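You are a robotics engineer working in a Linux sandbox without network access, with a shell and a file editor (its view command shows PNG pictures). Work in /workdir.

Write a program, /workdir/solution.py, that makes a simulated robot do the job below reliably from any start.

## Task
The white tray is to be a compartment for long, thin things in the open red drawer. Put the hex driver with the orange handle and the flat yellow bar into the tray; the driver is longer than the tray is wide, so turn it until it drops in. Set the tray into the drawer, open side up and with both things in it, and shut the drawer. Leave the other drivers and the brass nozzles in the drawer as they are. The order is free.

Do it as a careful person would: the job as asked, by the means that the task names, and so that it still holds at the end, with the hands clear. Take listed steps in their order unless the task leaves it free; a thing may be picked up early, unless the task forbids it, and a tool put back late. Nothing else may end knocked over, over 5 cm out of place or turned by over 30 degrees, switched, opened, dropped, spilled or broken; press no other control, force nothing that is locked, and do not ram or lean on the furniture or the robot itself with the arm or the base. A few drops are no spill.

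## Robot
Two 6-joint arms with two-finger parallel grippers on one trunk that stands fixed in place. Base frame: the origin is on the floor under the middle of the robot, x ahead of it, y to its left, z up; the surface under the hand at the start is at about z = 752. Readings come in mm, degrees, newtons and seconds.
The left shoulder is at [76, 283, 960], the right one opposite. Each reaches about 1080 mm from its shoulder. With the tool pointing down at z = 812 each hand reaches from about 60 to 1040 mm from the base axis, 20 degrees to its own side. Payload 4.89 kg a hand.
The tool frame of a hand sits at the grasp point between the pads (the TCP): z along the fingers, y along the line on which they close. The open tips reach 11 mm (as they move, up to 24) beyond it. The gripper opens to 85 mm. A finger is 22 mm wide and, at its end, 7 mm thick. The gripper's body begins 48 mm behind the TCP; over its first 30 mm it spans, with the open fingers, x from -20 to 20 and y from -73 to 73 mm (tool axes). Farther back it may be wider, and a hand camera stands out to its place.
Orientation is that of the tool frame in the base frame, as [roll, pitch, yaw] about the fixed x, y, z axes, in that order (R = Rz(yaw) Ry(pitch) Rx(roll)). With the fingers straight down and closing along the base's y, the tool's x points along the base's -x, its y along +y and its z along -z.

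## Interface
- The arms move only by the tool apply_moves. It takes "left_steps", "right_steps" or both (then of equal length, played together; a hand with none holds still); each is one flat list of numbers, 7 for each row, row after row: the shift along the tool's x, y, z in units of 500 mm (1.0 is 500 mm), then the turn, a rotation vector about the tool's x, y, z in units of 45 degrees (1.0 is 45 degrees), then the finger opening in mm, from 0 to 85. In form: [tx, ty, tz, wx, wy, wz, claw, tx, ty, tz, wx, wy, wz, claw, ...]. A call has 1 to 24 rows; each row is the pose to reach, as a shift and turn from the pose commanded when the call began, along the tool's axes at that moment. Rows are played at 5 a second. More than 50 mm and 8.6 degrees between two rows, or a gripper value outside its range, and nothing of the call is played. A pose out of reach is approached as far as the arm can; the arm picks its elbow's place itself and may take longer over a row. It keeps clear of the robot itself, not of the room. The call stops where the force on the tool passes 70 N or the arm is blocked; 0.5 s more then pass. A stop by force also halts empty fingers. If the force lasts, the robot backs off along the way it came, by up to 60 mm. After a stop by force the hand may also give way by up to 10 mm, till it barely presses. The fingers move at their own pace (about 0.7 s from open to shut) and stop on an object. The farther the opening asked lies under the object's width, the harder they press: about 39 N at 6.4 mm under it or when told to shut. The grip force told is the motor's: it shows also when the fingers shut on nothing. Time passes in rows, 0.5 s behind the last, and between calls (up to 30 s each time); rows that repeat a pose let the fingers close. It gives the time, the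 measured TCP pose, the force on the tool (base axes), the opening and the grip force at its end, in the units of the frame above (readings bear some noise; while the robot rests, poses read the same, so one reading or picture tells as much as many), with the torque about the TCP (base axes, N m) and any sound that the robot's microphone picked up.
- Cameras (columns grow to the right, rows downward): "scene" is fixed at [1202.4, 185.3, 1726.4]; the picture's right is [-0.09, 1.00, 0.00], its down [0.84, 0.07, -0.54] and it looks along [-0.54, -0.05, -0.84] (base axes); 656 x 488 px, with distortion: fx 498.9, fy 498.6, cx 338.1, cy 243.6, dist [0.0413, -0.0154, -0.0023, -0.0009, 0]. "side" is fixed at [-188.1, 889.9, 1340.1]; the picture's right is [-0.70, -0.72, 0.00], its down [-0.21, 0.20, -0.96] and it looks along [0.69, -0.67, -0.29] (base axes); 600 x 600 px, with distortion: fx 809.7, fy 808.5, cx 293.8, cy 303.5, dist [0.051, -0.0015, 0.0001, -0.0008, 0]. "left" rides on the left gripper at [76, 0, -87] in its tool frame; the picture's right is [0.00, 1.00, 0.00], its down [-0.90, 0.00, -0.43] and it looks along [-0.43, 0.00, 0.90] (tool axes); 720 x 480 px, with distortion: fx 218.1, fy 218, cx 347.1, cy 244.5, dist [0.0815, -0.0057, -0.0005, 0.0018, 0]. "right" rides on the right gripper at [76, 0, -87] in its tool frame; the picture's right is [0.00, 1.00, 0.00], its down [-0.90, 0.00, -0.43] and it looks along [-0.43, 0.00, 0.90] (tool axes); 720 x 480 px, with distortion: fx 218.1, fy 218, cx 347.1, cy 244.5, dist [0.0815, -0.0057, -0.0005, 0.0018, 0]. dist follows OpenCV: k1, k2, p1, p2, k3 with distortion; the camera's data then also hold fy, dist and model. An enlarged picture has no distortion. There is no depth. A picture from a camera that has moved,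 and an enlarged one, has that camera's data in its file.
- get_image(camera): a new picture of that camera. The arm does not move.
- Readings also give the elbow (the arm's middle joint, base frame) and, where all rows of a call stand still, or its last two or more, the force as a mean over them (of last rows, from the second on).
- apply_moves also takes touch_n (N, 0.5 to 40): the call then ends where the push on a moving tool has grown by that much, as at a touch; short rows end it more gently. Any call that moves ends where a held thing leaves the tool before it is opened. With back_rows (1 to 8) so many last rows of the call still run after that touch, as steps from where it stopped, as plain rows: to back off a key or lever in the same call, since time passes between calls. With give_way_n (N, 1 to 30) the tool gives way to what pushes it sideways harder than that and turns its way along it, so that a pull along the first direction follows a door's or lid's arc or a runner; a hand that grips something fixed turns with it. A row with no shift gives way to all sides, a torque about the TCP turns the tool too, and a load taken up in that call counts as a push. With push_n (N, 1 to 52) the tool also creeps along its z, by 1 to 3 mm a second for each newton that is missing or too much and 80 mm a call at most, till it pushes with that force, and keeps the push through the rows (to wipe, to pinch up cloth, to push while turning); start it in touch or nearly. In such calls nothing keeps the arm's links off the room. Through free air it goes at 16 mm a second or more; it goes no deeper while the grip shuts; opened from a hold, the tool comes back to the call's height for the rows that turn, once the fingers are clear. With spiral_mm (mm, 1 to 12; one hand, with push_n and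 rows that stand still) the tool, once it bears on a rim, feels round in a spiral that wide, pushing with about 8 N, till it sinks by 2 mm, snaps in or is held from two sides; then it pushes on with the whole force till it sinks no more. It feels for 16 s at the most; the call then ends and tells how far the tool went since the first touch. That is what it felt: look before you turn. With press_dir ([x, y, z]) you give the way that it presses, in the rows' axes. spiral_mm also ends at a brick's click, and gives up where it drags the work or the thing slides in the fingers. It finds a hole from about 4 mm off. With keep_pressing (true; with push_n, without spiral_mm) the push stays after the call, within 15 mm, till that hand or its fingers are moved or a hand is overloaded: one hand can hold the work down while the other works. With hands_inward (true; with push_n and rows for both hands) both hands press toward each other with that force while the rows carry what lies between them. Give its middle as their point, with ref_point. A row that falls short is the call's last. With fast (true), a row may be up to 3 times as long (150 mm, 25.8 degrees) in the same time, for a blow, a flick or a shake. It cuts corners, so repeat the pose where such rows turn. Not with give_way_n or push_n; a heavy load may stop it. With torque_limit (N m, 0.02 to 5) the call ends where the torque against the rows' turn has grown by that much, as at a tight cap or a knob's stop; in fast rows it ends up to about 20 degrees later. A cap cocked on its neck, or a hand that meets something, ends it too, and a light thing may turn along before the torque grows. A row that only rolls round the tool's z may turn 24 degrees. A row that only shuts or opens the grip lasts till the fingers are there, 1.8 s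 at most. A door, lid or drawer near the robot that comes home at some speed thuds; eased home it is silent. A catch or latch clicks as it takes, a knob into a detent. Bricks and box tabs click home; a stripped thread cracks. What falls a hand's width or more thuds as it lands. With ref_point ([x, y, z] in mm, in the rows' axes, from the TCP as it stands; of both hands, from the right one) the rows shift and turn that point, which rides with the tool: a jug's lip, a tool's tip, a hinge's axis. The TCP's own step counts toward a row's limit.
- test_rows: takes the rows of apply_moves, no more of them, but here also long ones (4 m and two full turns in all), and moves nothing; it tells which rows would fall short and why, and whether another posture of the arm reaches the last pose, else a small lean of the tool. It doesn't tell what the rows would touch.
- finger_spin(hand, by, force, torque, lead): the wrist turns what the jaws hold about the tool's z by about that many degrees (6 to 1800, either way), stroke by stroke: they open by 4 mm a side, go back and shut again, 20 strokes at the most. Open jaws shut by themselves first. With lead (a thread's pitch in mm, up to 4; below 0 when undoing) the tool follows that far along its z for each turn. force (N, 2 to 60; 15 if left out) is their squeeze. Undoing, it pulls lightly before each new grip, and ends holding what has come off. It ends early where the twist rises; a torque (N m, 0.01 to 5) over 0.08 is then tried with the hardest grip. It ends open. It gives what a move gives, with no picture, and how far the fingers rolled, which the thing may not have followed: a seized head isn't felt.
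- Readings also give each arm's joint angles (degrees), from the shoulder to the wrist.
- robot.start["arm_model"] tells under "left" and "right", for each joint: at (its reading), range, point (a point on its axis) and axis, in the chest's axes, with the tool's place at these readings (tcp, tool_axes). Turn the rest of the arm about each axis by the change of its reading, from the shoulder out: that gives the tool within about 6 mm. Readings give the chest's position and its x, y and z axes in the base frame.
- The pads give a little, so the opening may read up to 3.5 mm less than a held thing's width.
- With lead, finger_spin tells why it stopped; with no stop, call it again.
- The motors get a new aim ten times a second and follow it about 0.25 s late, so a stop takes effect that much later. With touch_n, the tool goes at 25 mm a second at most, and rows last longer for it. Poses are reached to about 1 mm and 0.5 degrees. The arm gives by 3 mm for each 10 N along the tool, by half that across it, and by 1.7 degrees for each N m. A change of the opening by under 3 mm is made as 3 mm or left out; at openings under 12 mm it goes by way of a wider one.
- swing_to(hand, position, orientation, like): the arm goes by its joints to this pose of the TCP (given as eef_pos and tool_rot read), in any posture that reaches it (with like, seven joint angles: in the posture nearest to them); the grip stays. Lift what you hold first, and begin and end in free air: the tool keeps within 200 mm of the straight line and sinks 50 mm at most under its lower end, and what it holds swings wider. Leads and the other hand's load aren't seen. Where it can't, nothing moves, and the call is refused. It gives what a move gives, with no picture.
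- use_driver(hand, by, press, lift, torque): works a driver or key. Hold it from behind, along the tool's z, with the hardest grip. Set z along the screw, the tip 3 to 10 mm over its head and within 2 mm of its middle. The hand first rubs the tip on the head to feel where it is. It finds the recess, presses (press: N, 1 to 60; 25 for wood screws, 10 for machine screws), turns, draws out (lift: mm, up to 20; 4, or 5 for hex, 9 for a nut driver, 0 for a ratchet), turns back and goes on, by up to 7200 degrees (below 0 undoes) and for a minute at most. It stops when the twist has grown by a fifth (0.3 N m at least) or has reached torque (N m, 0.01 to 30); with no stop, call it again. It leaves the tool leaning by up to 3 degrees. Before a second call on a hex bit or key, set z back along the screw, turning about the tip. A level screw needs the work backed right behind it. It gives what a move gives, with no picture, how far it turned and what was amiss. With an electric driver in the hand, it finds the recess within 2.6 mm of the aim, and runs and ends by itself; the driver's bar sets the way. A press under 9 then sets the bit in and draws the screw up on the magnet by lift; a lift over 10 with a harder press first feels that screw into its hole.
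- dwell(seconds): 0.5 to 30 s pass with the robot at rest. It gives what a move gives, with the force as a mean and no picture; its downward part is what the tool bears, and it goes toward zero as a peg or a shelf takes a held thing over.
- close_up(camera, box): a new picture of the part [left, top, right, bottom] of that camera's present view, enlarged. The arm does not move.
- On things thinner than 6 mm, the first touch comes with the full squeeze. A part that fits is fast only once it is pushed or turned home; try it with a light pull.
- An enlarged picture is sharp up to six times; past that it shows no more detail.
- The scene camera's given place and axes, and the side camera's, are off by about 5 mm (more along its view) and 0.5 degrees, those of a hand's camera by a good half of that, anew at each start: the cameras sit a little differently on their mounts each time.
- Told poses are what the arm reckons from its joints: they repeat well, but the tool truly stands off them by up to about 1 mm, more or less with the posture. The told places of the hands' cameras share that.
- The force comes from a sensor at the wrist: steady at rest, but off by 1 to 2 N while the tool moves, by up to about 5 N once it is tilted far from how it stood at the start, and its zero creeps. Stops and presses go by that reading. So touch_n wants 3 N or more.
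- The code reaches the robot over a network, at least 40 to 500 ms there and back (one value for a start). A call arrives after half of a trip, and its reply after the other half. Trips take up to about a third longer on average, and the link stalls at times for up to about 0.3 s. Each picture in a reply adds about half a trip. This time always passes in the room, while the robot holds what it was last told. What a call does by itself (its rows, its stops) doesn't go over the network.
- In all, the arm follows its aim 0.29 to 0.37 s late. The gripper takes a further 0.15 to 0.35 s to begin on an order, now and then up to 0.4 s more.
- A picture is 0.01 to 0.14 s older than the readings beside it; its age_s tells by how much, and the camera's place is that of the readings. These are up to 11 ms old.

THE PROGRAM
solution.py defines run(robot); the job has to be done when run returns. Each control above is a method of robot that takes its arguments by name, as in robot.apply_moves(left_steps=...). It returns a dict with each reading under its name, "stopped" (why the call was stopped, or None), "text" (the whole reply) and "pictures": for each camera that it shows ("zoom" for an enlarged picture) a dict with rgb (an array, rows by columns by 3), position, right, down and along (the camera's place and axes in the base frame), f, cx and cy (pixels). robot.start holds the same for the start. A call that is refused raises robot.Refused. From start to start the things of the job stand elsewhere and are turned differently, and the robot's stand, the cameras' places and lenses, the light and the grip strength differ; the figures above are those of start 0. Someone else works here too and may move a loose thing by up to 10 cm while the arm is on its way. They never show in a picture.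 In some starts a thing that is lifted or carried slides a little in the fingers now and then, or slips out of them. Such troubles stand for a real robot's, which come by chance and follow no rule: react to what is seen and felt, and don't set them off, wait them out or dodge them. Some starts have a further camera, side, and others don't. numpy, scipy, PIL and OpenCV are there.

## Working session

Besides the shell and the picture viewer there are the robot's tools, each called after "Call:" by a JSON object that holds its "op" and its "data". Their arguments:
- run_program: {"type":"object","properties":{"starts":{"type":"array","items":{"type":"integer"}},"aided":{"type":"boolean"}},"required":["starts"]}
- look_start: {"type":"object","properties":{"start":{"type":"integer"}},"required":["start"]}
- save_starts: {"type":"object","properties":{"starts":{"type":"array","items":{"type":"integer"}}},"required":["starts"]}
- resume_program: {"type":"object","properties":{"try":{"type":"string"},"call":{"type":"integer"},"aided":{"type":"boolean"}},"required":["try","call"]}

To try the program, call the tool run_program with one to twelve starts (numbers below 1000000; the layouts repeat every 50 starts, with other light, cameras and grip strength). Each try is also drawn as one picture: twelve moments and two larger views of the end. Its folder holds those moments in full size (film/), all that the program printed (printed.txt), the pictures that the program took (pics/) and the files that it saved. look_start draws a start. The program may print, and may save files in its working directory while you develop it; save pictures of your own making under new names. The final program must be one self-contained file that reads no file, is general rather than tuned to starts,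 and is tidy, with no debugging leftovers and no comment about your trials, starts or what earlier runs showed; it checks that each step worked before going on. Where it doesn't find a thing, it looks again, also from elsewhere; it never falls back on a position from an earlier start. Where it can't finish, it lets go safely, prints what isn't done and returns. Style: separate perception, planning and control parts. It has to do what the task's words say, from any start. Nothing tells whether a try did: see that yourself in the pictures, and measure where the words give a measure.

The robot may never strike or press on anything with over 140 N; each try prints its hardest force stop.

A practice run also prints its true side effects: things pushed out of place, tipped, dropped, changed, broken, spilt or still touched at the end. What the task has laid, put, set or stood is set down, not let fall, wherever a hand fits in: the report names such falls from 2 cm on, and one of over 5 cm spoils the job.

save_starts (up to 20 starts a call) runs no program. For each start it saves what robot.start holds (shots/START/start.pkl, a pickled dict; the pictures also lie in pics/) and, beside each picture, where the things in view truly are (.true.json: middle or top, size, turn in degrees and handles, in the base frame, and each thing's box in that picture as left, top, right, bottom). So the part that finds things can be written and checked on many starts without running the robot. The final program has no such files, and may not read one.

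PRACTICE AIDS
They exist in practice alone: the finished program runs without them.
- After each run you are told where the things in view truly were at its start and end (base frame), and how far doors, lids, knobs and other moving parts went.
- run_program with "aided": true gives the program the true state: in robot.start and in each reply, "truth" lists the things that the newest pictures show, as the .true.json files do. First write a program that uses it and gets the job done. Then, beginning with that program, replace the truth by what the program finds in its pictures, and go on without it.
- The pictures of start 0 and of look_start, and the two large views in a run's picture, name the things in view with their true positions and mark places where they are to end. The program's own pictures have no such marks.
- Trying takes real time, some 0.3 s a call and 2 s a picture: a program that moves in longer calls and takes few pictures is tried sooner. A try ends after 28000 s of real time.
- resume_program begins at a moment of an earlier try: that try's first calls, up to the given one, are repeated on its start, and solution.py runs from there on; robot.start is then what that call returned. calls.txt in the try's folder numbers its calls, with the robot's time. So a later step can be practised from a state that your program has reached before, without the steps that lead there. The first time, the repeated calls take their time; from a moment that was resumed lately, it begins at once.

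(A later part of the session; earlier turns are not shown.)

View /workdir/v/t10.png

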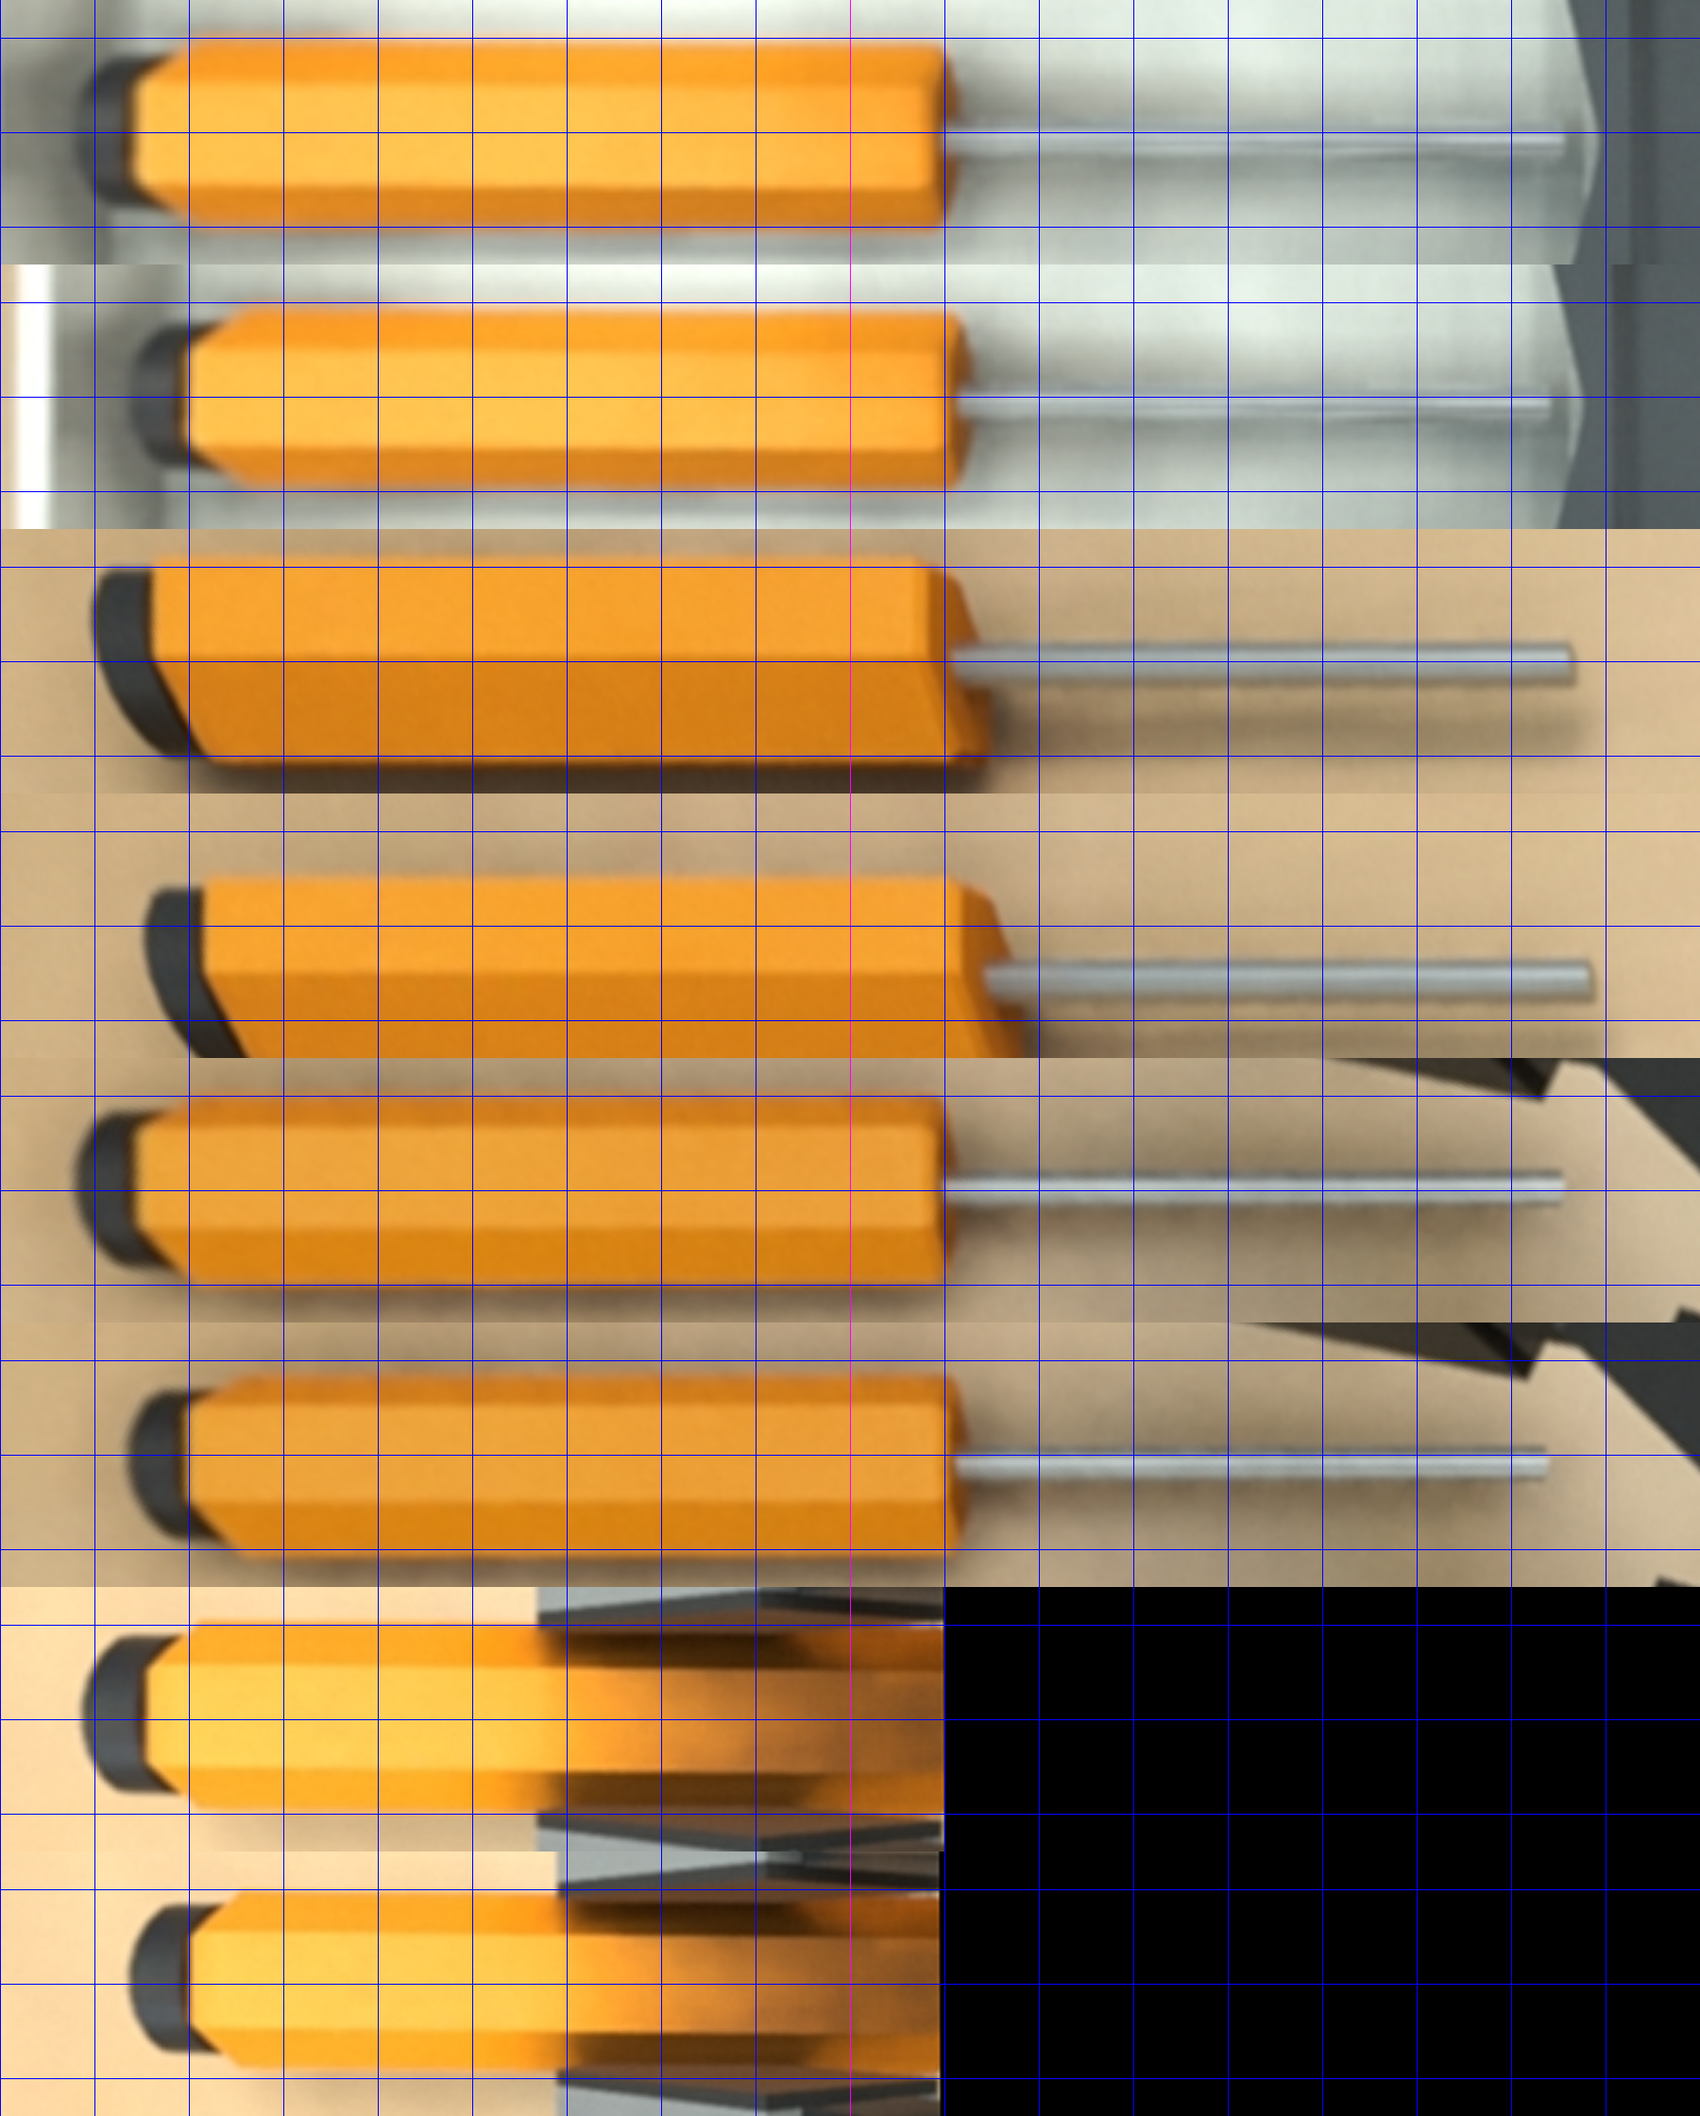

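```bash
cd /workdir; ls; ls src dev runs; wc -l src/*; cat src/00_head.py
```

```text
b.sh
dev
pics
runs
shots
solution.py
src
start0
summ.py
v
dev:
core0.py
dbg.py
e1.py
e2.py
e3.py
e4.py
rp.py
sim.py
spy.py
t1.py
t10.py
t2.py
t3.py
t4.py
t5.py
t6.py
t7.py
t8.py
t9.py
tile.py
util.py
xhead.py

runs:
003_start0
004_start0
005_start0
006_start0
007_start0

src:
00_head.py
10_see.py
20_plan.py
30_control.py
40_job.py
  299 src/00_head.py
  453 src/10_see.py
  502 src/20_plan.py
   65 src/30_control.py
  350 src/40_job.py
 1669 total
"""Put the orange hex driver and the yellow bar into the white tray, set the tray
into the open red drawer, and shut the drawer.

The parts are, in this order: shapes, perception, planning, control, and the job,
which ties them together.  Lengths are in mm, angles in degrees, forces in N.
A pose is a 4 x 4 matrix, in the base frame unless its name says otherwise.
"""
import heapq
import itertools
from dataclasses import dataclass, field, replace

import cv2
import numpy as np
from scipy.spatial import ConvexHull
from scipy.spatial.transform import Rotation

HANDS = ("left", "right")


class Setback(Exception):
    """A step did not work out; the job looks again and goes on from what it sees."""


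class Stuck(Exception):
    """The job cannot be brought any further."""


# ======================================================================================
# Shapes
# ======================================================================================

def turn(axis, degrees):
    """Poses that only turn about the x, y or z axis; the angle may be an array."""
    angle = np.radians(np.asarray(degrees, float))
    i, j = {"x": (1, 2), "y": (2, 0), "z": (0, 1)}[axis]
    pose = np.tile(np.eye(4), angle.shape + (1, 1))
    pose[..., i, i] = pose[..., j, j] = np.cos(angle)
    pose[..., j, i] = np.sin(angle)
    pose[..., i, j] = -np.sin(angle)
    return pose


def frame(x=0.0, y=0.0, z=0.0, yaw=0.0):
    """Level poses; the arguments may be arrays."""
    x, y, z, yaw = np.broadcast_arrays(x, y, z, yaw)
    pose = turn("z", yaw)
    pose[..., :3, 3] = np.stack([x, y, z], -1)
    return pose


def inverse(pose):
    return np.linalg.inv(pose)


def transform(pose, points):
    """Points given in the frame of one or many poses, in the outer frame."""
    return np.asarray(points, float) @ np.swapaxes(pose[..., :3, :3], -1, -2) + pose[..., None, :3, 3]


def wrap(degrees, period=360.0):
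    return (degrees + period / 2) % period - period / 2


def yaw_of(pose):
    return np.degrees(np.arctan2(-pose[..., 0, 1], pose[..., 1, 1]))


def tilt_of(pose):
    return np.degrees(np.arccos(np.clip(pose[..., 2, 2], -1, 1)))


def levelled(pose, z):
    return frame(pose[0, 3], pose[1, 3], z, yaw_of(pose))


def distance(a, b):
    return np.linalg.norm(a[..., :3, 3] - b[..., :3, 3], axis=-1)


def angle_between(a, b):
    trace = np.sum(a[..., :3, :3] * b[..., :3, :3], axis=(-1, -2))
    return np.degrees(np.arccos(np.clip((trace - 1) / 2, -1, 1)))


def grid(*axes):
    """All combinations of the values, as one flat array for each axis."""
    return [a.ravel().astype(float) for a in np.meshgrid(*axes, indexing="ij")]


def corners(box):
    """A box is (x from, x to, y from, y to, z from, z to)."""
    return np.array(list(itertools.product(box[0:2], box[2:4], box[4:6])), float)


def grown(box, margin):
    return np.add(box, [-margin, margin] * (len(box) // 2))


@dataclass(frozen=True, eq=False)
class Kind:
    """A thing of the job, in its own frame: x along it, the origin under its middle."""
    name: str
    colour: str
    outline: np.ndarray   # corners of the convex part that has this colour
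    parts: tuple          # boxes that make it up
    thickness: float      # between the pads
    balance: float        # x of its centre of mass
    sites: tuple          # where to take it: x, y, the floor under the tips, direction

    @property
    def extent(self):
        points = np.concatenate([corners(part) for part in self.parts])
        return np.stack([points.min(0), points.max(0)], 1).ravel()


TRAY_FLOOR = 3.0
TRAY_INSIDE = (82.0, 57.0)
TRAY = Kind(
    "tray", "grey", corners((-85, 85, -60, 60, 0, 22)),
    parts=((-85, 85, -60, 60, 0, TRAY_FLOOR), (-85, 85, -60, -57, 0, 22), (-85, 85, 57, 60, 0, 22),
           (-85, -82, -60, 60, 0, 22), (82, 85, -60, 60, 0, 22)),
    thickness=3.0, balance=0.0,
    sites=tuple([(x, y, TRAY_FLOOR, 0) for x in (0, -15, 15, -35, 35, -58, 58) for y in (-58.5, 58.5)]
                + [(x, y, TRAY_FLOOR, 90) for y in (0, -33, 33) for x in (-83.5, 83.5)]))
DRIVER = Kind(
    "driver", "orange",
    np.array([(x, side * y, z) for x in (-70, 12) for side in (-1, 1) for y, z in ((5.5, 0), (11, 9.5), (5.5, 19))]),
    parts=((-77, 12, -11, 11, 0, 20), (12, 77, -2, 2, 8, 12)),
    thickness=19.0, balance=-24.0,
    sites=tuple((x, 0, 0, 0) for x in (-24, -36, -12, -56, -2)))
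OTHER_WAY = frame(2 * DRIVER.outline[:, 0].mean(), yaw=180)   # the driver end for end, its handle in place
BAR = Kind(
    "bar", "yellow", corners((-55, 55, -8, 8, 0, 10)),
    parts=((-55, 55, -8, 8, 0, 10),),
    thickness=16.0, balance=0.0,
    sites=tuple((x, 0, 0, 0) for x in (0, -14, 14, -30, 30, -43, 43)))
TOOLS = (DRIVER, BAR)

# The bench's frame: on the floor under its front edge, abreast of the drawer's middle,
# with x into the bench.  The printer is part of the bench.
BENCH_TOP = 900.0
BENCH_SLAB = (0, 900, -1000, 1500, 876, BENCH_TOP)
BENCH_BODY = ((2, 900, -1000, -262, 0, 876), (2, 900, 262, 1500, 0, 876))
WORK_AREA = (0, 540, -560, 660)
CLUTTER_HEIGHT = 30.0
PRINTER = (
    (352, 520, -169, -105, 900, 1380),   # near tower
    (272, 304, -169, -105, 900, 925),    # its foot, in steps
    (304, 329, -169, -105, 900, 965),
    (329, 352, -169, -105, 900, 1060),
    (342, 445, -700, -129, 1195, 1300),  # gantry
    (352, 445, -700, -169, 900, 1380),   # frame
    (222, 304, -462, -322, 965, 1026),   # bin under the bed
    (222, 354, -334, -309, 935, 1005),   # cable chain
    (245, 354, -334, -309, 912, 935),
    (294, 555, -507, -279, 1005, 1062),  # bed
    (309, 525, -462, -317, 900, 1005),
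    (334, 425, -272, -203, 900, 975),    # dial
    (262, 525, -707, -557, 900, 1030))   # control panel

# The drawer's frame: on the floor under the middle of its front's outer face, x into it.
DRAWER_FLOOR = 752.0
DRAWER_SHUT = 2.0   # x of this frame in the bench's, with the drawer home
DRAWER_INSIDE = (25, 407, -246, 246)
DRAWER_FRONT = (0, 16, -269, 269, 720, 874)
DRAWER_BOX = ((16, 25, -256, 256, 742, 853), (16, 417, -256, -246, 742, 853),
              (16, 417, 246, 256, 742, 853), (16, 417, -256, 256, 742, DRAWER_FLOOR))
FRONT = Kind("drawer", "red", corners((0, 16, -269, 269, 853, 874)), (DRAWER_FRONT,), 16.0, 0.0, sites=())

# The robot.
TRUNK = ((-160, 160, -545, 545, 0, 800), (-35, 35, -35, 35, 800, 1900))
TOOL_DOWN = np.diag([-1.0, 1.0, -1.0, 1.0])
FINGER_HALF_WIDTH = 11.0
FINGER_TIP, FINGER_ROOT = 7.0, 14.0   # thickness
WIDE_OPEN = 85.0


def tip_reach(opening):
    """How far the finger tips stand beyond the TCP; they move on an arc."""
    return np.sqrt(57.0 ** 2 - ((np.asarray(opening, float) - 11) / 2) ** 2) - 32.7


class Arm:
    """Closed-form kinematics of an arm with its elbow up, from the robot's own model."""
    ROLL_LIMIT = 169.0

    def __init__(self, start, hand):
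        model = start["arm_model"][hand]
        point = np.array(model["point"]) + start["chest position"]
        self.side = 1.0 if hand == "left" else -1.0
        self.base = np.array([*point[0, :2], point[1, 2]])
        across = np.array(model["axis"][1])
        self.offsets = (point - self.base) @ across
        flat = point - np.outer(self.offsets, across)
        self.upper, self.fore = np.linalg.norm(flat[3] - flat[1]), np.linalg.norm(flat[4] - flat[3])
        self.wrist = abs((point[6] - point[5]) @ model["axis"][5])
        axis = np.array(model["tool_axes"][2])
        tcp = np.array(model["tcp"]) + start["chest position"]
        self.tool = (tcp - point[5]) @ axis

    def solve(self, poses):
        """For tool poses: how much is to spare before a joint's end or the stretched arm
        (in degrees; below 0 is out of reach), the wrist's roll, and points along the arm."""
        x, z = poses[:, :3, 0], poses[:, :3, 2]
        hub = poses[:, :3, 3] - self.tool * z
        d = hub - self.base
        out = np.sqrt(np.maximum(d[:, 0] ** 2 + d[:, 1] ** 2 - self.offsets[6] ** 2, 1.0))
        heading = np.arctan2(d[:, 1], d[:, 0]) - np.arctan2(self.offsets[6], out)
        u = np.stack([np.cos(heading), np.sin(heading), 0 * heading], 1)
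        v = np.stack([-u[:, 1], u[:, 0], u[:, 2]], 1)
        link = np.cross(z, v)
        link /= np.maximum(np.linalg.norm(link, axis=1, keepdims=True), 1e-6)
        ahead, up = out - self.wrist * np.sum(link * u, 1), d[:, 2] - self.wrist * link[:, 2]
        bend = (ahead ** 2 + up ** 2 - self.upper ** 2 - self.fore ** 2) / (2 * self.upper * self.fore)
        elbow = np.arccos(np.clip(bend, -1, 1))
        shoulder = np.arctan2(ahead, up) - np.arctan2(self.fore * np.sin(elbow), self.upper + self.fore * np.cos(elbow))
        pitch = np.degrees(shoulder + elbow + np.arctan2(link[:, 2], np.sum(link * u, 1)))
        roll = np.degrees(np.arctan2(np.sum(x * np.cross(z, link), 1), -np.sum(x * link, 1)))
        sideways = np.degrees(np.arcsin(np.abs(np.sum(z * v, 1)).clip(0, 1)))
        spare = np.min([np.degrees(elbow) - 13, 155 - np.degrees(elbow), 100 - np.degrees(shoulder),
                        np.degrees(shoulder) + 60, 60 - sideways, pitch + 55, 260 - pitch,
                        (self.ROLL_LIMIT - np.abs(roll)) * 2, (ahead - 120) / 4], 0)
        joint = self.base + self.upper * (np.sin(shoulder)[:, None] * u + np.cos(shoulder)[:, None] * [0, 0, 1])
        inner = hub - self.wrist * link
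        outer = inner + (self.offsets[4] - self.offsets[6]) * v
        joint_out = joint + self.offsets[3] * v
        points = [hub, hub - 25 * z, (hub + inner) / 2, inner, inner - 25 * link, (inner + outer) / 2, outer,
                  *(outer + (joint_out - outer) * share for share in (0.2, 0.4, 0.6, 0.8)),
                  joint_out, joint + self.offsets[1] * v]
        return spare, roll, np.stack(points, 1)

    RADII = np.array([48, 48, 48, 50, 50, 50, 52, 50, 50, 52, 56, 68, 68], float)


def hand_spheres(opening):
    """Spheres that cover the hand at each opening: centres in the tool's frame, and radii."""
    half, tip = opening / 2, tip_reach(opening)
    knuckle, elbow = (half + 18, tip - 44), (56 + opening * 0.17, -62 - opening * 0.28)
    side = [(x, half + 3.5, tip - 3.5, 3.5) for x in (-7.5, 0, 7.5)]
    side += [(x, half + 7, tip - up, 7.0) for x in (-5, 5) for up in (12, 21, 30)]
    side += [(x, half + 7, tip - 42, 8.0) for x in (-7, 7)]
    for share, x in itertools.product((0.0, 0.33, 0.66, 1.0), (-10, 10)):
        y, z = (a + (b - a) * share for a, b in zip(knuckle, elbow))
        side.append((x * (0.6 + 0.4 * share), y, z, 10.0 + share))
    side.append((0, 24, -78, 23.0))
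    body = [(0, 0, -64, 23.0), (-42, 0, -100, 28.0), (81, 0, -97, 25.0), (55, 0, -112, 14.0)]
    body += [(0, 0, z, 42.0) for z in (-118, -145, -172, -200)]
    spheres = side + [(x, -y, z, r) for x, y, z, r in side] + body
    centres = np.stack([np.stack(np.broadcast_arrays(x, y, z, opening)[:3], -1) for x, y, z, _ in spheres], -2)
    return centres, np.array([sphere[3] for sphere in spheres])


@dataclass
class World:
    """What has been seen so far."""
    bench: np.ndarray = None
    drawer: np.ndarray = None
    things: dict = field(default_factory=dict)     # Kind -> pose
    clutter: list = field(default_factory=list)    # (pose, box) of other things on the bench
    contents: list = field(default_factory=list)   # (pose, box) of other things in the drawer

    def with_things(self, changes):
        """A copy in which things stand elsewhere, or (None) are taken away."""
        things = {kind: pose for kind, pose in {**self.things, **changes}.items() if pose is not None}
        return replace(self, things=things)

    def on_bench(self, kind):
        return self.things[kind][2, 3] > BENCH_TOP - 30

    def over_tray(self, pose):
        if TRAY not in self.things:
            return False
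        return bool(np.all(np.abs((inverse(self.things[TRAY]) @ pose)[:3, 3]) < (*TRAY_INSIDE, 60)))

    def within_tray(self, kind):
        """Whether the tool lies between the tray's walls, and on its floor."""
        if kind not in self.things or TRAY not in self.things:
            return False
        pose = inverse(self.things[TRAY]) @ self.things[kind]
        reach = np.abs(transform(pose, np.concatenate([corners(part) for part in kind.parts]))).max(0)
        return bool(np.all(reach[:2] < np.add(TRAY_INSIDE, 3.0)) and tilt_of(pose) < 5.0
                    and abs(pose[2, 3] - TRAY_FLOOR) < 8.0)

    def loose_tools(self):
        return [kind for kind in TOOLS if not self.within_tray(kind)]

    def load(self):
        """The tools that ride in the tray, with their poses in its frame."""
        return {kind: inverse(self.things[TRAY]) @ self.things[kind] for kind in TOOLS if self.within_tray(kind)}

    def tray_stowed(self):
        """Whether the tray stands level on the drawer's floor."""
        pose = self.things[TRAY]
        return bool(abs(pose[2, 3] - DRAWER_FLOOR) < 6 and tilt_of(pose) < 3)

    def drawer_gap(self):
        return DRAWER_SHUT - (inverse(self.bench) @ self.drawer)[0, 3]
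```

```bash
cd /workdir; cat src/10_see.py
```

```text
# ======================================================================================
# Perception: pictures
# ======================================================================================

CLOSE_RANGE = 300.0   # from nearer than this, one picture tells a thing's height and tilt


def ramp(values, low, high):
    return np.clip((values - low) / (high - low), 0, 1)


def colour_maps(rgb):
    """For each colour, how much of it every pixel shows, from 0 to 1."""
    rgb = cv2.GaussianBlur(np.float32(rgb), (0, 0), 0.7)
    hue = cv2.cvtColor(rgb, cv2.COLOR_RGB2HSV)[..., 0]
    high, low = rgb.max(2), rgb.min(2)
    vivid, warmth = (high - low) / (high + 12), (rgb[..., 0] - rgb[..., 2]) / (high + 12)

    def hues(first, last):
        return ramp(np.abs(wrap(hue - (first + last) / 2)), (last - first) / 2 + 2, (last - first) / 2 - 2)

    woody = hues(16, 70) * ramp(vivid, 0.6, 0.5) * ramp(high, 70, 100)
    samples = warmth[(woody > 0.5) & (warmth > 0.11)]
    wood_warmth = np.median(samples) if samples.size > 0.03 * warmth.size else 0.25
    warm = ramp(warmth, 0.15 * wood_warmth, 0.8 * wood_warmth)
    return {"orange": hues(17, 46) * ramp(vivid, 0.40, 0.68),
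            "yellow": hues(41, 72) * ramp(vivid, 0.40, 0.62),
            "red": hues(-20, 18) * ramp(vivid, 0.40, 0.70),
            "vivid": ramp(vivid, 0.25, 0.50) * ramp(high, 25, 45),
            "wood": woody * warm,
            "grey": (1 - warm) * ramp(vivid, 0.35, 0.2) * ramp(high, 60, 90),
            "white": low / 255,
            "dark": 1 - high / 255}


class Camera:
    """Where a picture was taken from, and its lens."""

    def __init__(self, picture):
        self.pose = frame(*picture["position"])
        axes = np.transpose([picture["right"], picture["down"], picture["along"]])
        self.pose[:3, :3] = Rotation.from_matrix(axes).as_matrix()
        self.focal = np.array([picture["f"], picture.get("fy", picture["f"])])
        self.centre = np.array([picture["cx"], picture["cy"]])
        self.distortion = picture.get("dist", (0.0,) * 5)
        self.size = np.array(picture["rgb"].shape[1::-1])

    @property
    def position(self):
        return self.pose[:3, 3]

    def project(self, points):
        """Pixels; those of points far off to the side or behind lie well outside the picture."""
        x, y, depth = np.moveaxis((points - self.position) @ self.pose[:3, :3], -1, 0)
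        depth = np.maximum(depth, np.hypot(x, y) / 2.4 + 1e-6)
        x, y = x / depth, y / depth
        (k1, k2, p1, p2, k3), square = self.distortion, x * x + y * y
        gain = 1 + square * (k1 + square * (k2 + square * k3))
        return self.centre + self.focal * np.stack([x * gain + 2 * p1 * x * y + p2 * (square + 2 * x * x),
                                                    y * gain + 2 * p2 * x * y + p1 * (square + 2 * y * y)], -1)

    def grain(self, points):
        """The mm that a pixel spans at each point."""
        return np.abs((points - self.position) @ self.pose[:3, 2]) / self.focal[0]

    def box_around(self, points):
        """The part of the picture, of the picture's own shape, that holds the points."""
        pixels = np.clip(self.project(points), 0, self.size)
        half = self.size / 2 * np.clip(np.max(np.ptp(pixels, axis=0) / self.size), 0.2, 1.0)
        middle = np.clip((pixels.min(0) + pixels.max(0)) / 2, half, self.size - half)
        return [int(value) for value in (*(middle - half), *(middle + half))]


class View(Camera):
    """A picture with its camera, and the spheres of the robot that may stand in its way."""

    def __init__(self, picture):
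        super().__init__(picture)
        self.maps = colour_maps(picture["rgb"])
        self.spheres = ()

    def sample(self, colour, pixels):
        values = cv2.remap(self.maps[colour], np.float32(pixels).reshape(-1, *pixels.shape[-2:]), None,
                           cv2.INTER_LINEAR, borderMode=cv2.BORDER_REPLICATE)
        return values.reshape(pixels.shape[:-1])

    def shown(self, colour, points):
        return self.sample(colour, self.project(points))

    def sees(self, points, boxes=()):
        """Whether points are in the picture, and not behind the robot or one of the boxes."""
        pixels = self.project(points)
        seen = np.all((pixels > 2) & (pixels < self.size - 3), -1)
        rays = np.float32(points[seen] - self.position)
        lengths = np.linalg.norm(rays, axis=1)
        free = np.ones(len(rays), bool)
        for centre, radius in self.spheres:
            centre = np.float32(centre - self.position)
            if centre @ centre > (radius + 12) ** 2:
                along = rays @ centre / lengths
                nearest = np.clip(along, 0, lengths)
                free &= centre @ centre - nearest * (2 * along - nearest) > (radius + 1.5) ** 2
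        for pose, box in boxes:
            origin = transform(inverse(pose), [self.position])[0]
            local = rays @ np.float32(pose[:3, :3]) + 1e-6
            first, second = (np.float32(np.subtract(box[side::2], origin)) / local for side in (0, 1))
            enter, leave = np.minimum(first, second).max(1), np.maximum(first, second).min(1)
            free &= np.maximum(enter, 0) >= np.minimum(leave, 1 - 3 / lengths)
        seen[seen] = free
        return seen


def screens(world, without=(), margin=0.0):
    """The boxes that may hide something from a camera."""
    boxes = [(world.bench, grown(box, 4)) for box in PRINTER] + [(world.bench, BENCH_SLAB)]
    boxes += [(world.drawer, box) for box in (DRAWER_FRONT, *DRAWER_BOX[:3])]
    boxes += [(pose, box) for kind, pose in world.things.items() if kind not in without
              for box in kind.parts if box != TRAY.parts[0]]
    return [(pose, grown(box, margin)) for pose, box in boxes]


# ======================================================================================
# Perception: fitting edges
# ======================================================================================

@dataclass
class Edges:
    """Points on the edges of a convex part, in its frame.  They show as the end of a colour
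    or, with `ridge`, as a bright line of that width."""
    points: np.ndarray
    tangents: np.ndarray
    faces: np.ndarray     # the normals of the two faces that meet there
    middles: np.ndarray   # a point inside the part
    colour: str
    ridge: float = 0.0

    @classmethod
    def of_hulls(cls, colour, *outlines, spacing=3.0):
        rows = []
        for outline in outlines:
            hull = ConvexHull(outline)
            for face, other in zip(np.repeat(range(len(hull.simplices)), 3), hull.neighbors.ravel()):
                normals = hull.equations[[face, other], :3]
                if face < other and normals[0] @ normals[1] < 0.999:
                    a, b = outline[np.intersect1d(hull.simplices[face], hull.simplices[other])]
                    length = np.linalg.norm(b - a)
                    shares = np.linspace(0, 1, int(np.clip(length / spacing, 5, 40)) + 2)[1:-1]
                    rows += [(a + (b - a) * share, (b - a) / length, normals, outline.mean(0)) for share in shares]
        return cls(*(np.array(column) for column in zip(*rows)), colour)

    def part(self, keep):
        return Edges(self.points[keep], self.tangents[keep], self.faces[keep], self.middles[keep],
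                     self.colour, self.ridge)


def rim_edges():
    """The tray's rim, which still shows where the ground is as grey as the tray."""
    edges = Edges.of_hulls("white", corners(grown(TRAY.extent, -TRAY.thickness / 2)) + [0, 0, TRAY.thickness / 2])
    return replace(edges.part(edges.points[:, 2] > TRAY.extent[5] - 0.1), ridge=TRAY.thickness)


def handle_edges(roll=0.0):
    """The driver's handle, rolled about its axis; the black cap covers its rear face."""
    axis = frame(z=DRIVER.thickness / 2)
    edges = Edges.of_hulls(DRIVER.colour, transform(axis @ turn("x", roll) @ inverse(axis), DRIVER.outline))
    edges.faces[edges.faces[..., 0] < -0.99] = 0
    return edges


def front_edges():
    """The part of the drawer's front that stands above its box; outside, the red goes on."""
    edges = Edges.of_hulls(FRONT.colour, FRONT.outline)
    return edges.part(np.any(edges.points[:, ::2] > FRONT.outline.min(0)[::2] + [15, 0.1], 1))


EDGES = {TRAY: [Edges.of_hulls(TRAY.colour, TRAY.outline), rim_edges()], DRIVER: [handle_edges()],
         BAR: [Edges.of_hulls(BAR.colour, BAR.outline)], FRONT: [front_edges()]}
HELD_EDGES = {**EDGES, DRIVER: [handle_edges(30)]}   # the pads roll the handle onto its flats


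@dataclass
class Sighting:
    pose: np.ndarray
    score: float = 0.0       # the share of the edges in sight that lie where they should
    share: float = 0.0       # the share of its outline that is in sight
    spread: float = np.inf   # how unsure its place is


def outline_in_sight(view, edges, pose, boxes):
    """The edges that bound the thing in this view and are not hidden, and their share."""
    points = transform(pose, edges.points)
    facing = np.einsum("nfi,ni->nf", edges.faces @ pose[:3, :3].T, view.position - points) > 0
    bounding = (facing[:, 0] != facing[:, 1]) | bool(edges.ridge)
    seen = bounding & view.sees(points, boxes)
    return edges.part(seen), seen.sum() / max(bounding.sum(), 1)


def find_edges(view, edges, pose, reach):
    """For each edge point: the normal in the picture, how many pixels along it the edge
    was found (NaN if not), and the mm that a pixel spans there."""
    points = transform(pose, edges.points)
    pixels, grain = view.project(points), view.grain(points)
    along = view.project(points + edges.tangents @ pose[:3, :3].T) - pixels
    normals = along[:, ::-1] * [1, -1] / (np.linalg.norm(along, axis=1, keepdims=True) + 1e-9)
    inward = view.project(points + 0.1 * (transform(pose, edges.middles) - points)) - pixels
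    normals *= -np.sign(np.sum(normals * inward, 1))[:, None]
    shares = np.linspace(-1, 1, 41)
    span = np.maximum(reach / grain, 3.0)[:, None]

    def profile(lead):
        return view.sample(edges.colour, pixels[:, None] + (shares * span + lead)[..., None] * normals[:, None])

    if edges.ridge:
        half = (edges.ridge / 2 / grain)[:, None]
        middle = (profile(-half / 2) + profile(half / 2)) / 2
        response = 4 * np.sqrt(np.maximum(middle - profile(-half - 2), 0) * np.maximum(middle - profile(half + 2), 0))
    else:
        step = np.maximum(span / 16, 1.3)
        response = profile(-step) - profile(step)
    best = np.argmax(response * np.exp(-0.7 * shares ** 2), 1)
    peak = response[np.arange(len(best)), best]
    weights = np.maximum(response - 0.6 * peak[:, None], 0) * (np.abs(np.arange(len(shares)) - best[:, None]) <= 7)
    offsets = span[:, 0] * (weights @ shares) / (weights.sum(1) + 1e-9)
    return normals, np.where(peak > 0.16, offsets, np.nan), grain


def nudged(pose, change):
    """The pose after a shift (mm) and a turn (degrees) in its own frame."""
    step = frame(*change[:3])
    step[:3, :3] = Rotation.from_rotvec(change[3:], degrees=True).as_matrix()
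    return pose @ step


def fit_edges(view, edges, guess, leeway, boxes=(), farthest=12.0):
    """Move a pose until its edges lie on those of the picture.  `leeway` tells how far
    it may be expected to shift and turn along each of its own axes."""
    free = np.flatnonzero(leeway)
    change, stiffness = np.zeros(6), np.diag(1 / np.square(np.take(leeway, free)))
    for reach in (farthest, *np.geomspace(farthest, 2.5, 6), 2.5):
        pose = nudged(guess, change)
        outline, share = outline_in_sight(view, edges, pose, boxes)
        if len(outline.points) < 12:
            return Sighting(guess)
        normals, offsets, grain = find_edges(view, outline, pose, reach)
        found = np.isfinite(offsets)
        if found.sum() < 10:
            return Sighting(guess)
        points, normals, offsets, grain = (values[found] for values in (outline.points, normals, offsets, grain))
        pixels = view.project(transform(pose, points))
        moved_by = [view.project(transform(nudged(guess, change + 0.1 * np.eye(6)[axis]), points)) for axis in free]
        slopes = np.sum((moved_by - pixels) * normals, 2).T / 0.1
        noise, step = np.hypot(1.0, 0.7 / grain), np.zeros(len(free))
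        for tolerance in np.geomspace(reach, max(reach / 5, 0.6), 5):
            misses = (offsets - slopes @ step) / np.hypot(0.8, tolerance / grain)
            weighted = slopes.T / (noise * (1 + misses ** 2)) ** 2
            information = weighted @ slopes + stiffness
            step = np.linalg.solve(information, weighted @ offsets - stiffness @ change[free])
        change[free] += step
    spread = np.linalg.eigvalsh(information[np.ix_(free < 2, free < 2)]).min() ** -0.5
    return Sighting(nudged(guess, change), np.sum(np.abs(misses) < 1.5) / len(found), share, spread)


def track(view, choices, guess, boxes, leeway=(15, 15, 0, 0, 0, 10), farthest=12.0):
    """The best fit of any of the sets of edges near a pose; None if it is not clearly there."""
    fits = [fit_edges(view, edges, guess, leeway, boxes, farthest) for edges in choices]
    return max((seen for seen in fits if seen.score > 0.6 and seen.spread < 2),
               key=lambda seen: seen.score, default=None)


def camera_shift(view, tool, opening):
    """How far a hand's camera truly sits from its told place, in the tool's frame, judged
    by where it sees the open fingers; None if they do not show clearly."""
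    half, tip = opening / 2, float(tip_reach(opening))
    pads = [corners((-FINGER_HALF_WIDTH, FINGER_HALF_WIDTH, side * half, side * (half + FINGER_TIP), tip - 28, tip))
            for side in (-1, 1)]
    edges = Edges.of_hulls("dark", *pads, spacing=1.5)
    edges = edges.part((np.abs(edges.points[:, 1]) < half + 0.1) | (edges.points[:, 2] > tip - 0.1))
    fits = [fit_edges(view, edges, tool @ frame(x), (9, 9, 9, 0, 0, 0)) for x in (0, -6, 6)]
    seen = max(fits, key=lambda seen: seen.score)
    return -(inverse(tool) @ seen.pose)[:3, 3] if seen.score > 0.8 else None


def driver_way(view, pose, boxes):
    """Above 0 if the driver's black cap and its shaft show at the ends where the pose has
    them, and below 0 if they show the other way round."""
    cap = np.stack(grid((-72, -75, -78), (-5, 0, 5), (9, 16)), 1)
    shaft = np.stack(grid(np.arange(24, 71, 5), np.arange(-9, 10), (9.5,)), 1).reshape(10, -1, 3)
    evidence = []
    for way in (pose, pose @ OTHER_WAY):
        points = transform(way, cap)
        dark = np.quantile(view.shown("dark", points), 0.8) if view.sees(points, boxes).mean() > 0.7 else 0.4
        points = transform(way, shaft)
        rows = view.sees(points, boxes).all(1)
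        across = np.median((2 * view.shown("dark", points) + view.shown("grey", points))[rows], 0) if rows.sum() > 2 else None
        evidence.append(dark + (0.15 if across is None else min(across[4:-4].max() - across[[0, -1]].max(), 0.4)))
    return evidence[0] - evidence[1]


def settle(view, world, kind, guess, known_way=True):
    """Fit a thing that lies about near a pose.  It is taken to lie flat unless it clearly does not."""
    boxes = screens(world, without=(kind,))
    floor = BENCH_TOP if guess[2, 3] > BENCH_TOP - 30 else DRAWER_FLOOR
    near = np.linalg.norm(guess[:3, 3] - view.position) < CLOSE_RANGE
    loose = np.multiply((15, 15, 8, 5 * (kind is TRAY), 8, 10), (1, 1, near, near, near, 1))
    seen = track(view, EDGES[kind], guess, boxes, loose)
    if seen and kind is DRIVER and driver_way(view, seen.pose, boxes) < (-0.25 if known_way else 0):
        seen = track(view, EDGES[kind], seen.pose @ OTHER_WAY, boxes, loose)
    if not seen:
        return None
    if kind is not TRAY and world.over_tray(seen.pose):
        floor += TRAY_FLOOR
    if tilt_of(seen.pose) > 5 or seen.pose[2, 3] > floor + 9:
        return seen
    return track(view, EDGES[kind], levelled(seen.pose, floor), boxes, farthest=6.0)


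def see_in_hand(view, kind, guess):
    """The pose of a thing that hangs from the fingers; None if it is not clearly there."""
    leeway = (10, 10, 4, 4, 4, 3) if kind is TRAY else (15, 1.5, 4, 0, 6, 1.5)
    fits = [track(view, HELD_EDGES[kind], guess @ frame(x), (), leeway) for x in (0, -16, 16)]
    seen = max(filter(None, fits), key=lambda seen: seen.score * seen.share, default=None)
    return None if seen is None else seen.pose


# ======================================================================================
# Perception: searching
# ======================================================================================

class Patch:
    """A level grid of points, on which a picture is laid out as if seen from above."""

    def __init__(self, pose, area, z, cell=2.5):
        self.pose, self.cell = pose @ frame(area[0], area[2], z), cell
        x, y = np.meshgrid(np.arange(0, area[1] - area[0], cell), np.arange(0, area[3] - area[2], cell))
        self.points = transform(self.pose, np.stack([x, y, 0 * x], -1))

    def in_sight(self, view, boxes):
        coarse = view.sees(self.points[::2, ::2], boxes)
        return coarse.repeat(2, 0).repeat(2, 1)[:self.points.shape[0], :self.points.shape[1]]

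    def place(self, column, row, yaw):
        return self.pose @ frame(column * self.cell, row * self.cell, 0, yaw)

    def blobs(self, mask, narrowest, floor):
        """The pose, half length and half width of each blob in a mask, without thin lines."""
        mask = cv2.morphologyEx(np.uint8(mask), cv2.MORPH_OPEN, np.ones((round(narrowest / self.cell),) * 2, np.uint8))
        for contour in cv2.findContours(mask, cv2.RETR_EXTERNAL, cv2.CHAIN_APPROX_SIMPLE)[0]:
            middle, sides, yaw = cv2.minAreaRect(contour)
            pose = levelled(self.place(*middle, yaw + 90 * (sides[0] < sides[1])), floor)
            yield pose, (max(sides) + 1) * self.cell / 2, (min(sides) + 1) * self.cell / 2


def stencil(half_size, yaw, cell, ridge):
    """Weights that answer with 1 to a turned rectangle of +1 among -1, or to its border."""
    count = int((np.hypot(*half_size) + 20) / cell)
    x, y = np.meshgrid(*[np.arange(-count, count + 1) * cell] * 2)
    depth = (half_size - np.abs(transform(turn("z", -yaw), np.stack([x, y, 0 * x], -1))[..., :2])).min(-1)
    weights = (1 - (depth / 4) ** 2) * np.exp(-depth ** 2 / 32) if ridge else depth * np.exp(-depth ** 2 / 110)
    return np.float32(weights / np.where(weights > 0, 2 * weights[weights > 0].sum(), -2 * weights[weights < 0].sum()))


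def rough_poses(patch, evidence, kind, yaws, ridge=False):
    """The few places on the patch where the evidence looks most like the thing's outline."""
    low, high = kind.outline.min(0)[:2], kind.outline.max(0)[:2]
    stencils = [stencil((high - low - ridge * kind.thickness) / 2, yaw, patch.cell, ridge) for yaw in yaws]
    answers = np.array([cv2.filter2D(np.float32(evidence), -1, weights, borderType=cv2.BORDER_CONSTANT)
                        for weights in stencils])
    best, poses = answers.max(0), []
    while len(poses) < 3 and best.max() > (0.08 if ridge else 0.2):
        row, column = np.unravel_index(np.argmax(best), best.shape)
        poses.append(patch.place(column, row, yaws[np.argmax(answers[:, row, column])]) @ frame(*-(low + high) / 2))
        cv2.circle(best, (int(column), int(row)), int(25 / patch.cell), 0.0, -1)
    return poses


def search(view, world, kind):
    """Find a thing anywhere on the bench or in the drawer; None if the view does not show it."""
    sightings = []
    for pose, area, floor in ((world.bench, WORK_AREA, BENCH_TOP), (world.drawer, DRAWER_INSIDE, DRAWER_FLOOR)):
        ridge = kind is TRAY and floor == DRAWER_FLOOR
        patch = Patch(pose, grown(area, 20), floor + kind.extent[5] * (1.0 if ridge else 0.55), 1.5 if ridge else 2.5)
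        shown = view.shown("white" if ridge else kind.colour, patch.points)
        if ridge:
            shown = ramp(cv2.morphologyEx(shown, cv2.MORPH_TOPHAT, np.ones((5, 5), np.uint8)), 0.02, 0.12)
        evidence = (2 * shown - 1) * patch.in_sight(view, screens(world, without=(kind,)))
        for guess in rough_poses(patch, evidence, kind, np.arange(0, 180, 3 if ridge else 6), ridge):
            if floor == DRAWER_FLOOR or (inverse(world.bench) @ guess)[0, 3] > -15:
                sightings.append(settle(view, world, kind, levelled(guess, floor), known_way=False))
    return max((seen for seen in sightings if seen and min(seen.score, seen.share) > 0.7),
               key=lambda seen: seen.score * seen.share, default=None)


def find_drawer(views):
    """The pose of the open drawer, from its red front; None if no view shows it."""
    patch = Patch(frame(), (130, 640, -600, 600), DRAWER_FRONT[5], 4.0)
    evidence = np.mean([(2 * view.shown("red", patch.points) - 1) * patch.in_sight(view, ()) for view in views], 0)
    for guess in rough_poses(patch, evidence, FRONT, np.arange(-12, 13, 3)):
        fits = [track(view, EDGES[FRONT], levelled(guess, 0), (), farthest=28.0) for view in views]
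        fits = [seen for seen in fits if seen]
        if fits:
            return frame(*np.average([(*seen.pose[:2, 3], 0, yaw_of(seen.pose)) for seen in fits], 0,
                                     [seen.spread ** -2 for seen in fits]))
    return None


def find_bench(views, drawer):
    """The bench's pose, from where its wood begins above the drawer; None if no view shows it."""
    x, y = np.meshgrid(np.arange(30.0, 440), np.arange(-200, 201, 20))
    total = np.zeros(x.shape[1])
    for view in views:
        behind = transform(inverse(drawer), [view.position])[0, 0] > x
        points = transform(drawer, np.stack([x, y, np.where(behind, BENCH_TOP, BENCH_SLAB[4])], -1))
        step = cv2.filter2D(view.shown("wood", points), -1, np.float32([np.sign(np.arange(-12, 13)) / 12]))
        answer = np.mean(step * view.sees(points), 0)
        total += answer / view.grain(points).mean() * (answer.max() > 0.3)
    return drawer @ frame(x[0, np.argmax(total)]) if total.max() > 0 else None


def apart_from_things(patch, world):
    """Where on the patch none of the job's things lies."""
    apart = np.ones(patch.points.shape[:2], bool)
    for kind, pose in world.things.items():
        box, local = grown(kind.extent, 14), transform(inverse(pose), patch.points)
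        apart &= ~np.all((local > box[::2]) & (local < box[1::2]), -1)
    return apart


def find_clutter(views, world):
    """Boxes around whatever else lies on the bench: where no view shows its wood."""
    patch = Patch(world.bench, np.add(WORK_AREA, (12, 0, 0, 0)), BENCH_TOP + 6)
    boxes = screens(world, margin=4.0)
    seen = np.array([patch.in_sight(view, boxes) for view in views])
    bare = np.array([view.shown("wood", patch.points) > 0.25 for view in views])
    taken = seen.any(0) & ~(seen & bare).any(0) & apart_from_things(patch, world)
    return [(pose, (-length, length, -width, width, 0, CLUTTER_HEIGHT))
            for pose, length, width in patch.blobs(taken, 14, BENCH_TOP)]


def find_contents(view, world):
    """Boxes around the other drivers and the nozzles in the drawer."""
    patch = Patch(world.drawer, DRAWER_INSIDE, DRAWER_FLOOR + 10, 1.5)
    boxes = screens(world, margin=5.0)
    taken = (view.shown("vivid", patch.points) > 0.5) & patch.in_sight(view, boxes) & apart_from_things(patch, world)
    contents = []
    for pose, length, width in patch.blobs(taken, 4.5, DRAWER_FLOOR):
        if length > 30:
            pose = pose @ frame(-DRIVER.outline[:, 0].mean())
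            contents.append((pose if driver_way(view, pose, boxes) > 0 else pose @ OTHER_WAY, DRIVER.extent))
        else:
            contents.append((pose, (-length, length, -width, width, 0, 22)))
    return contents
```

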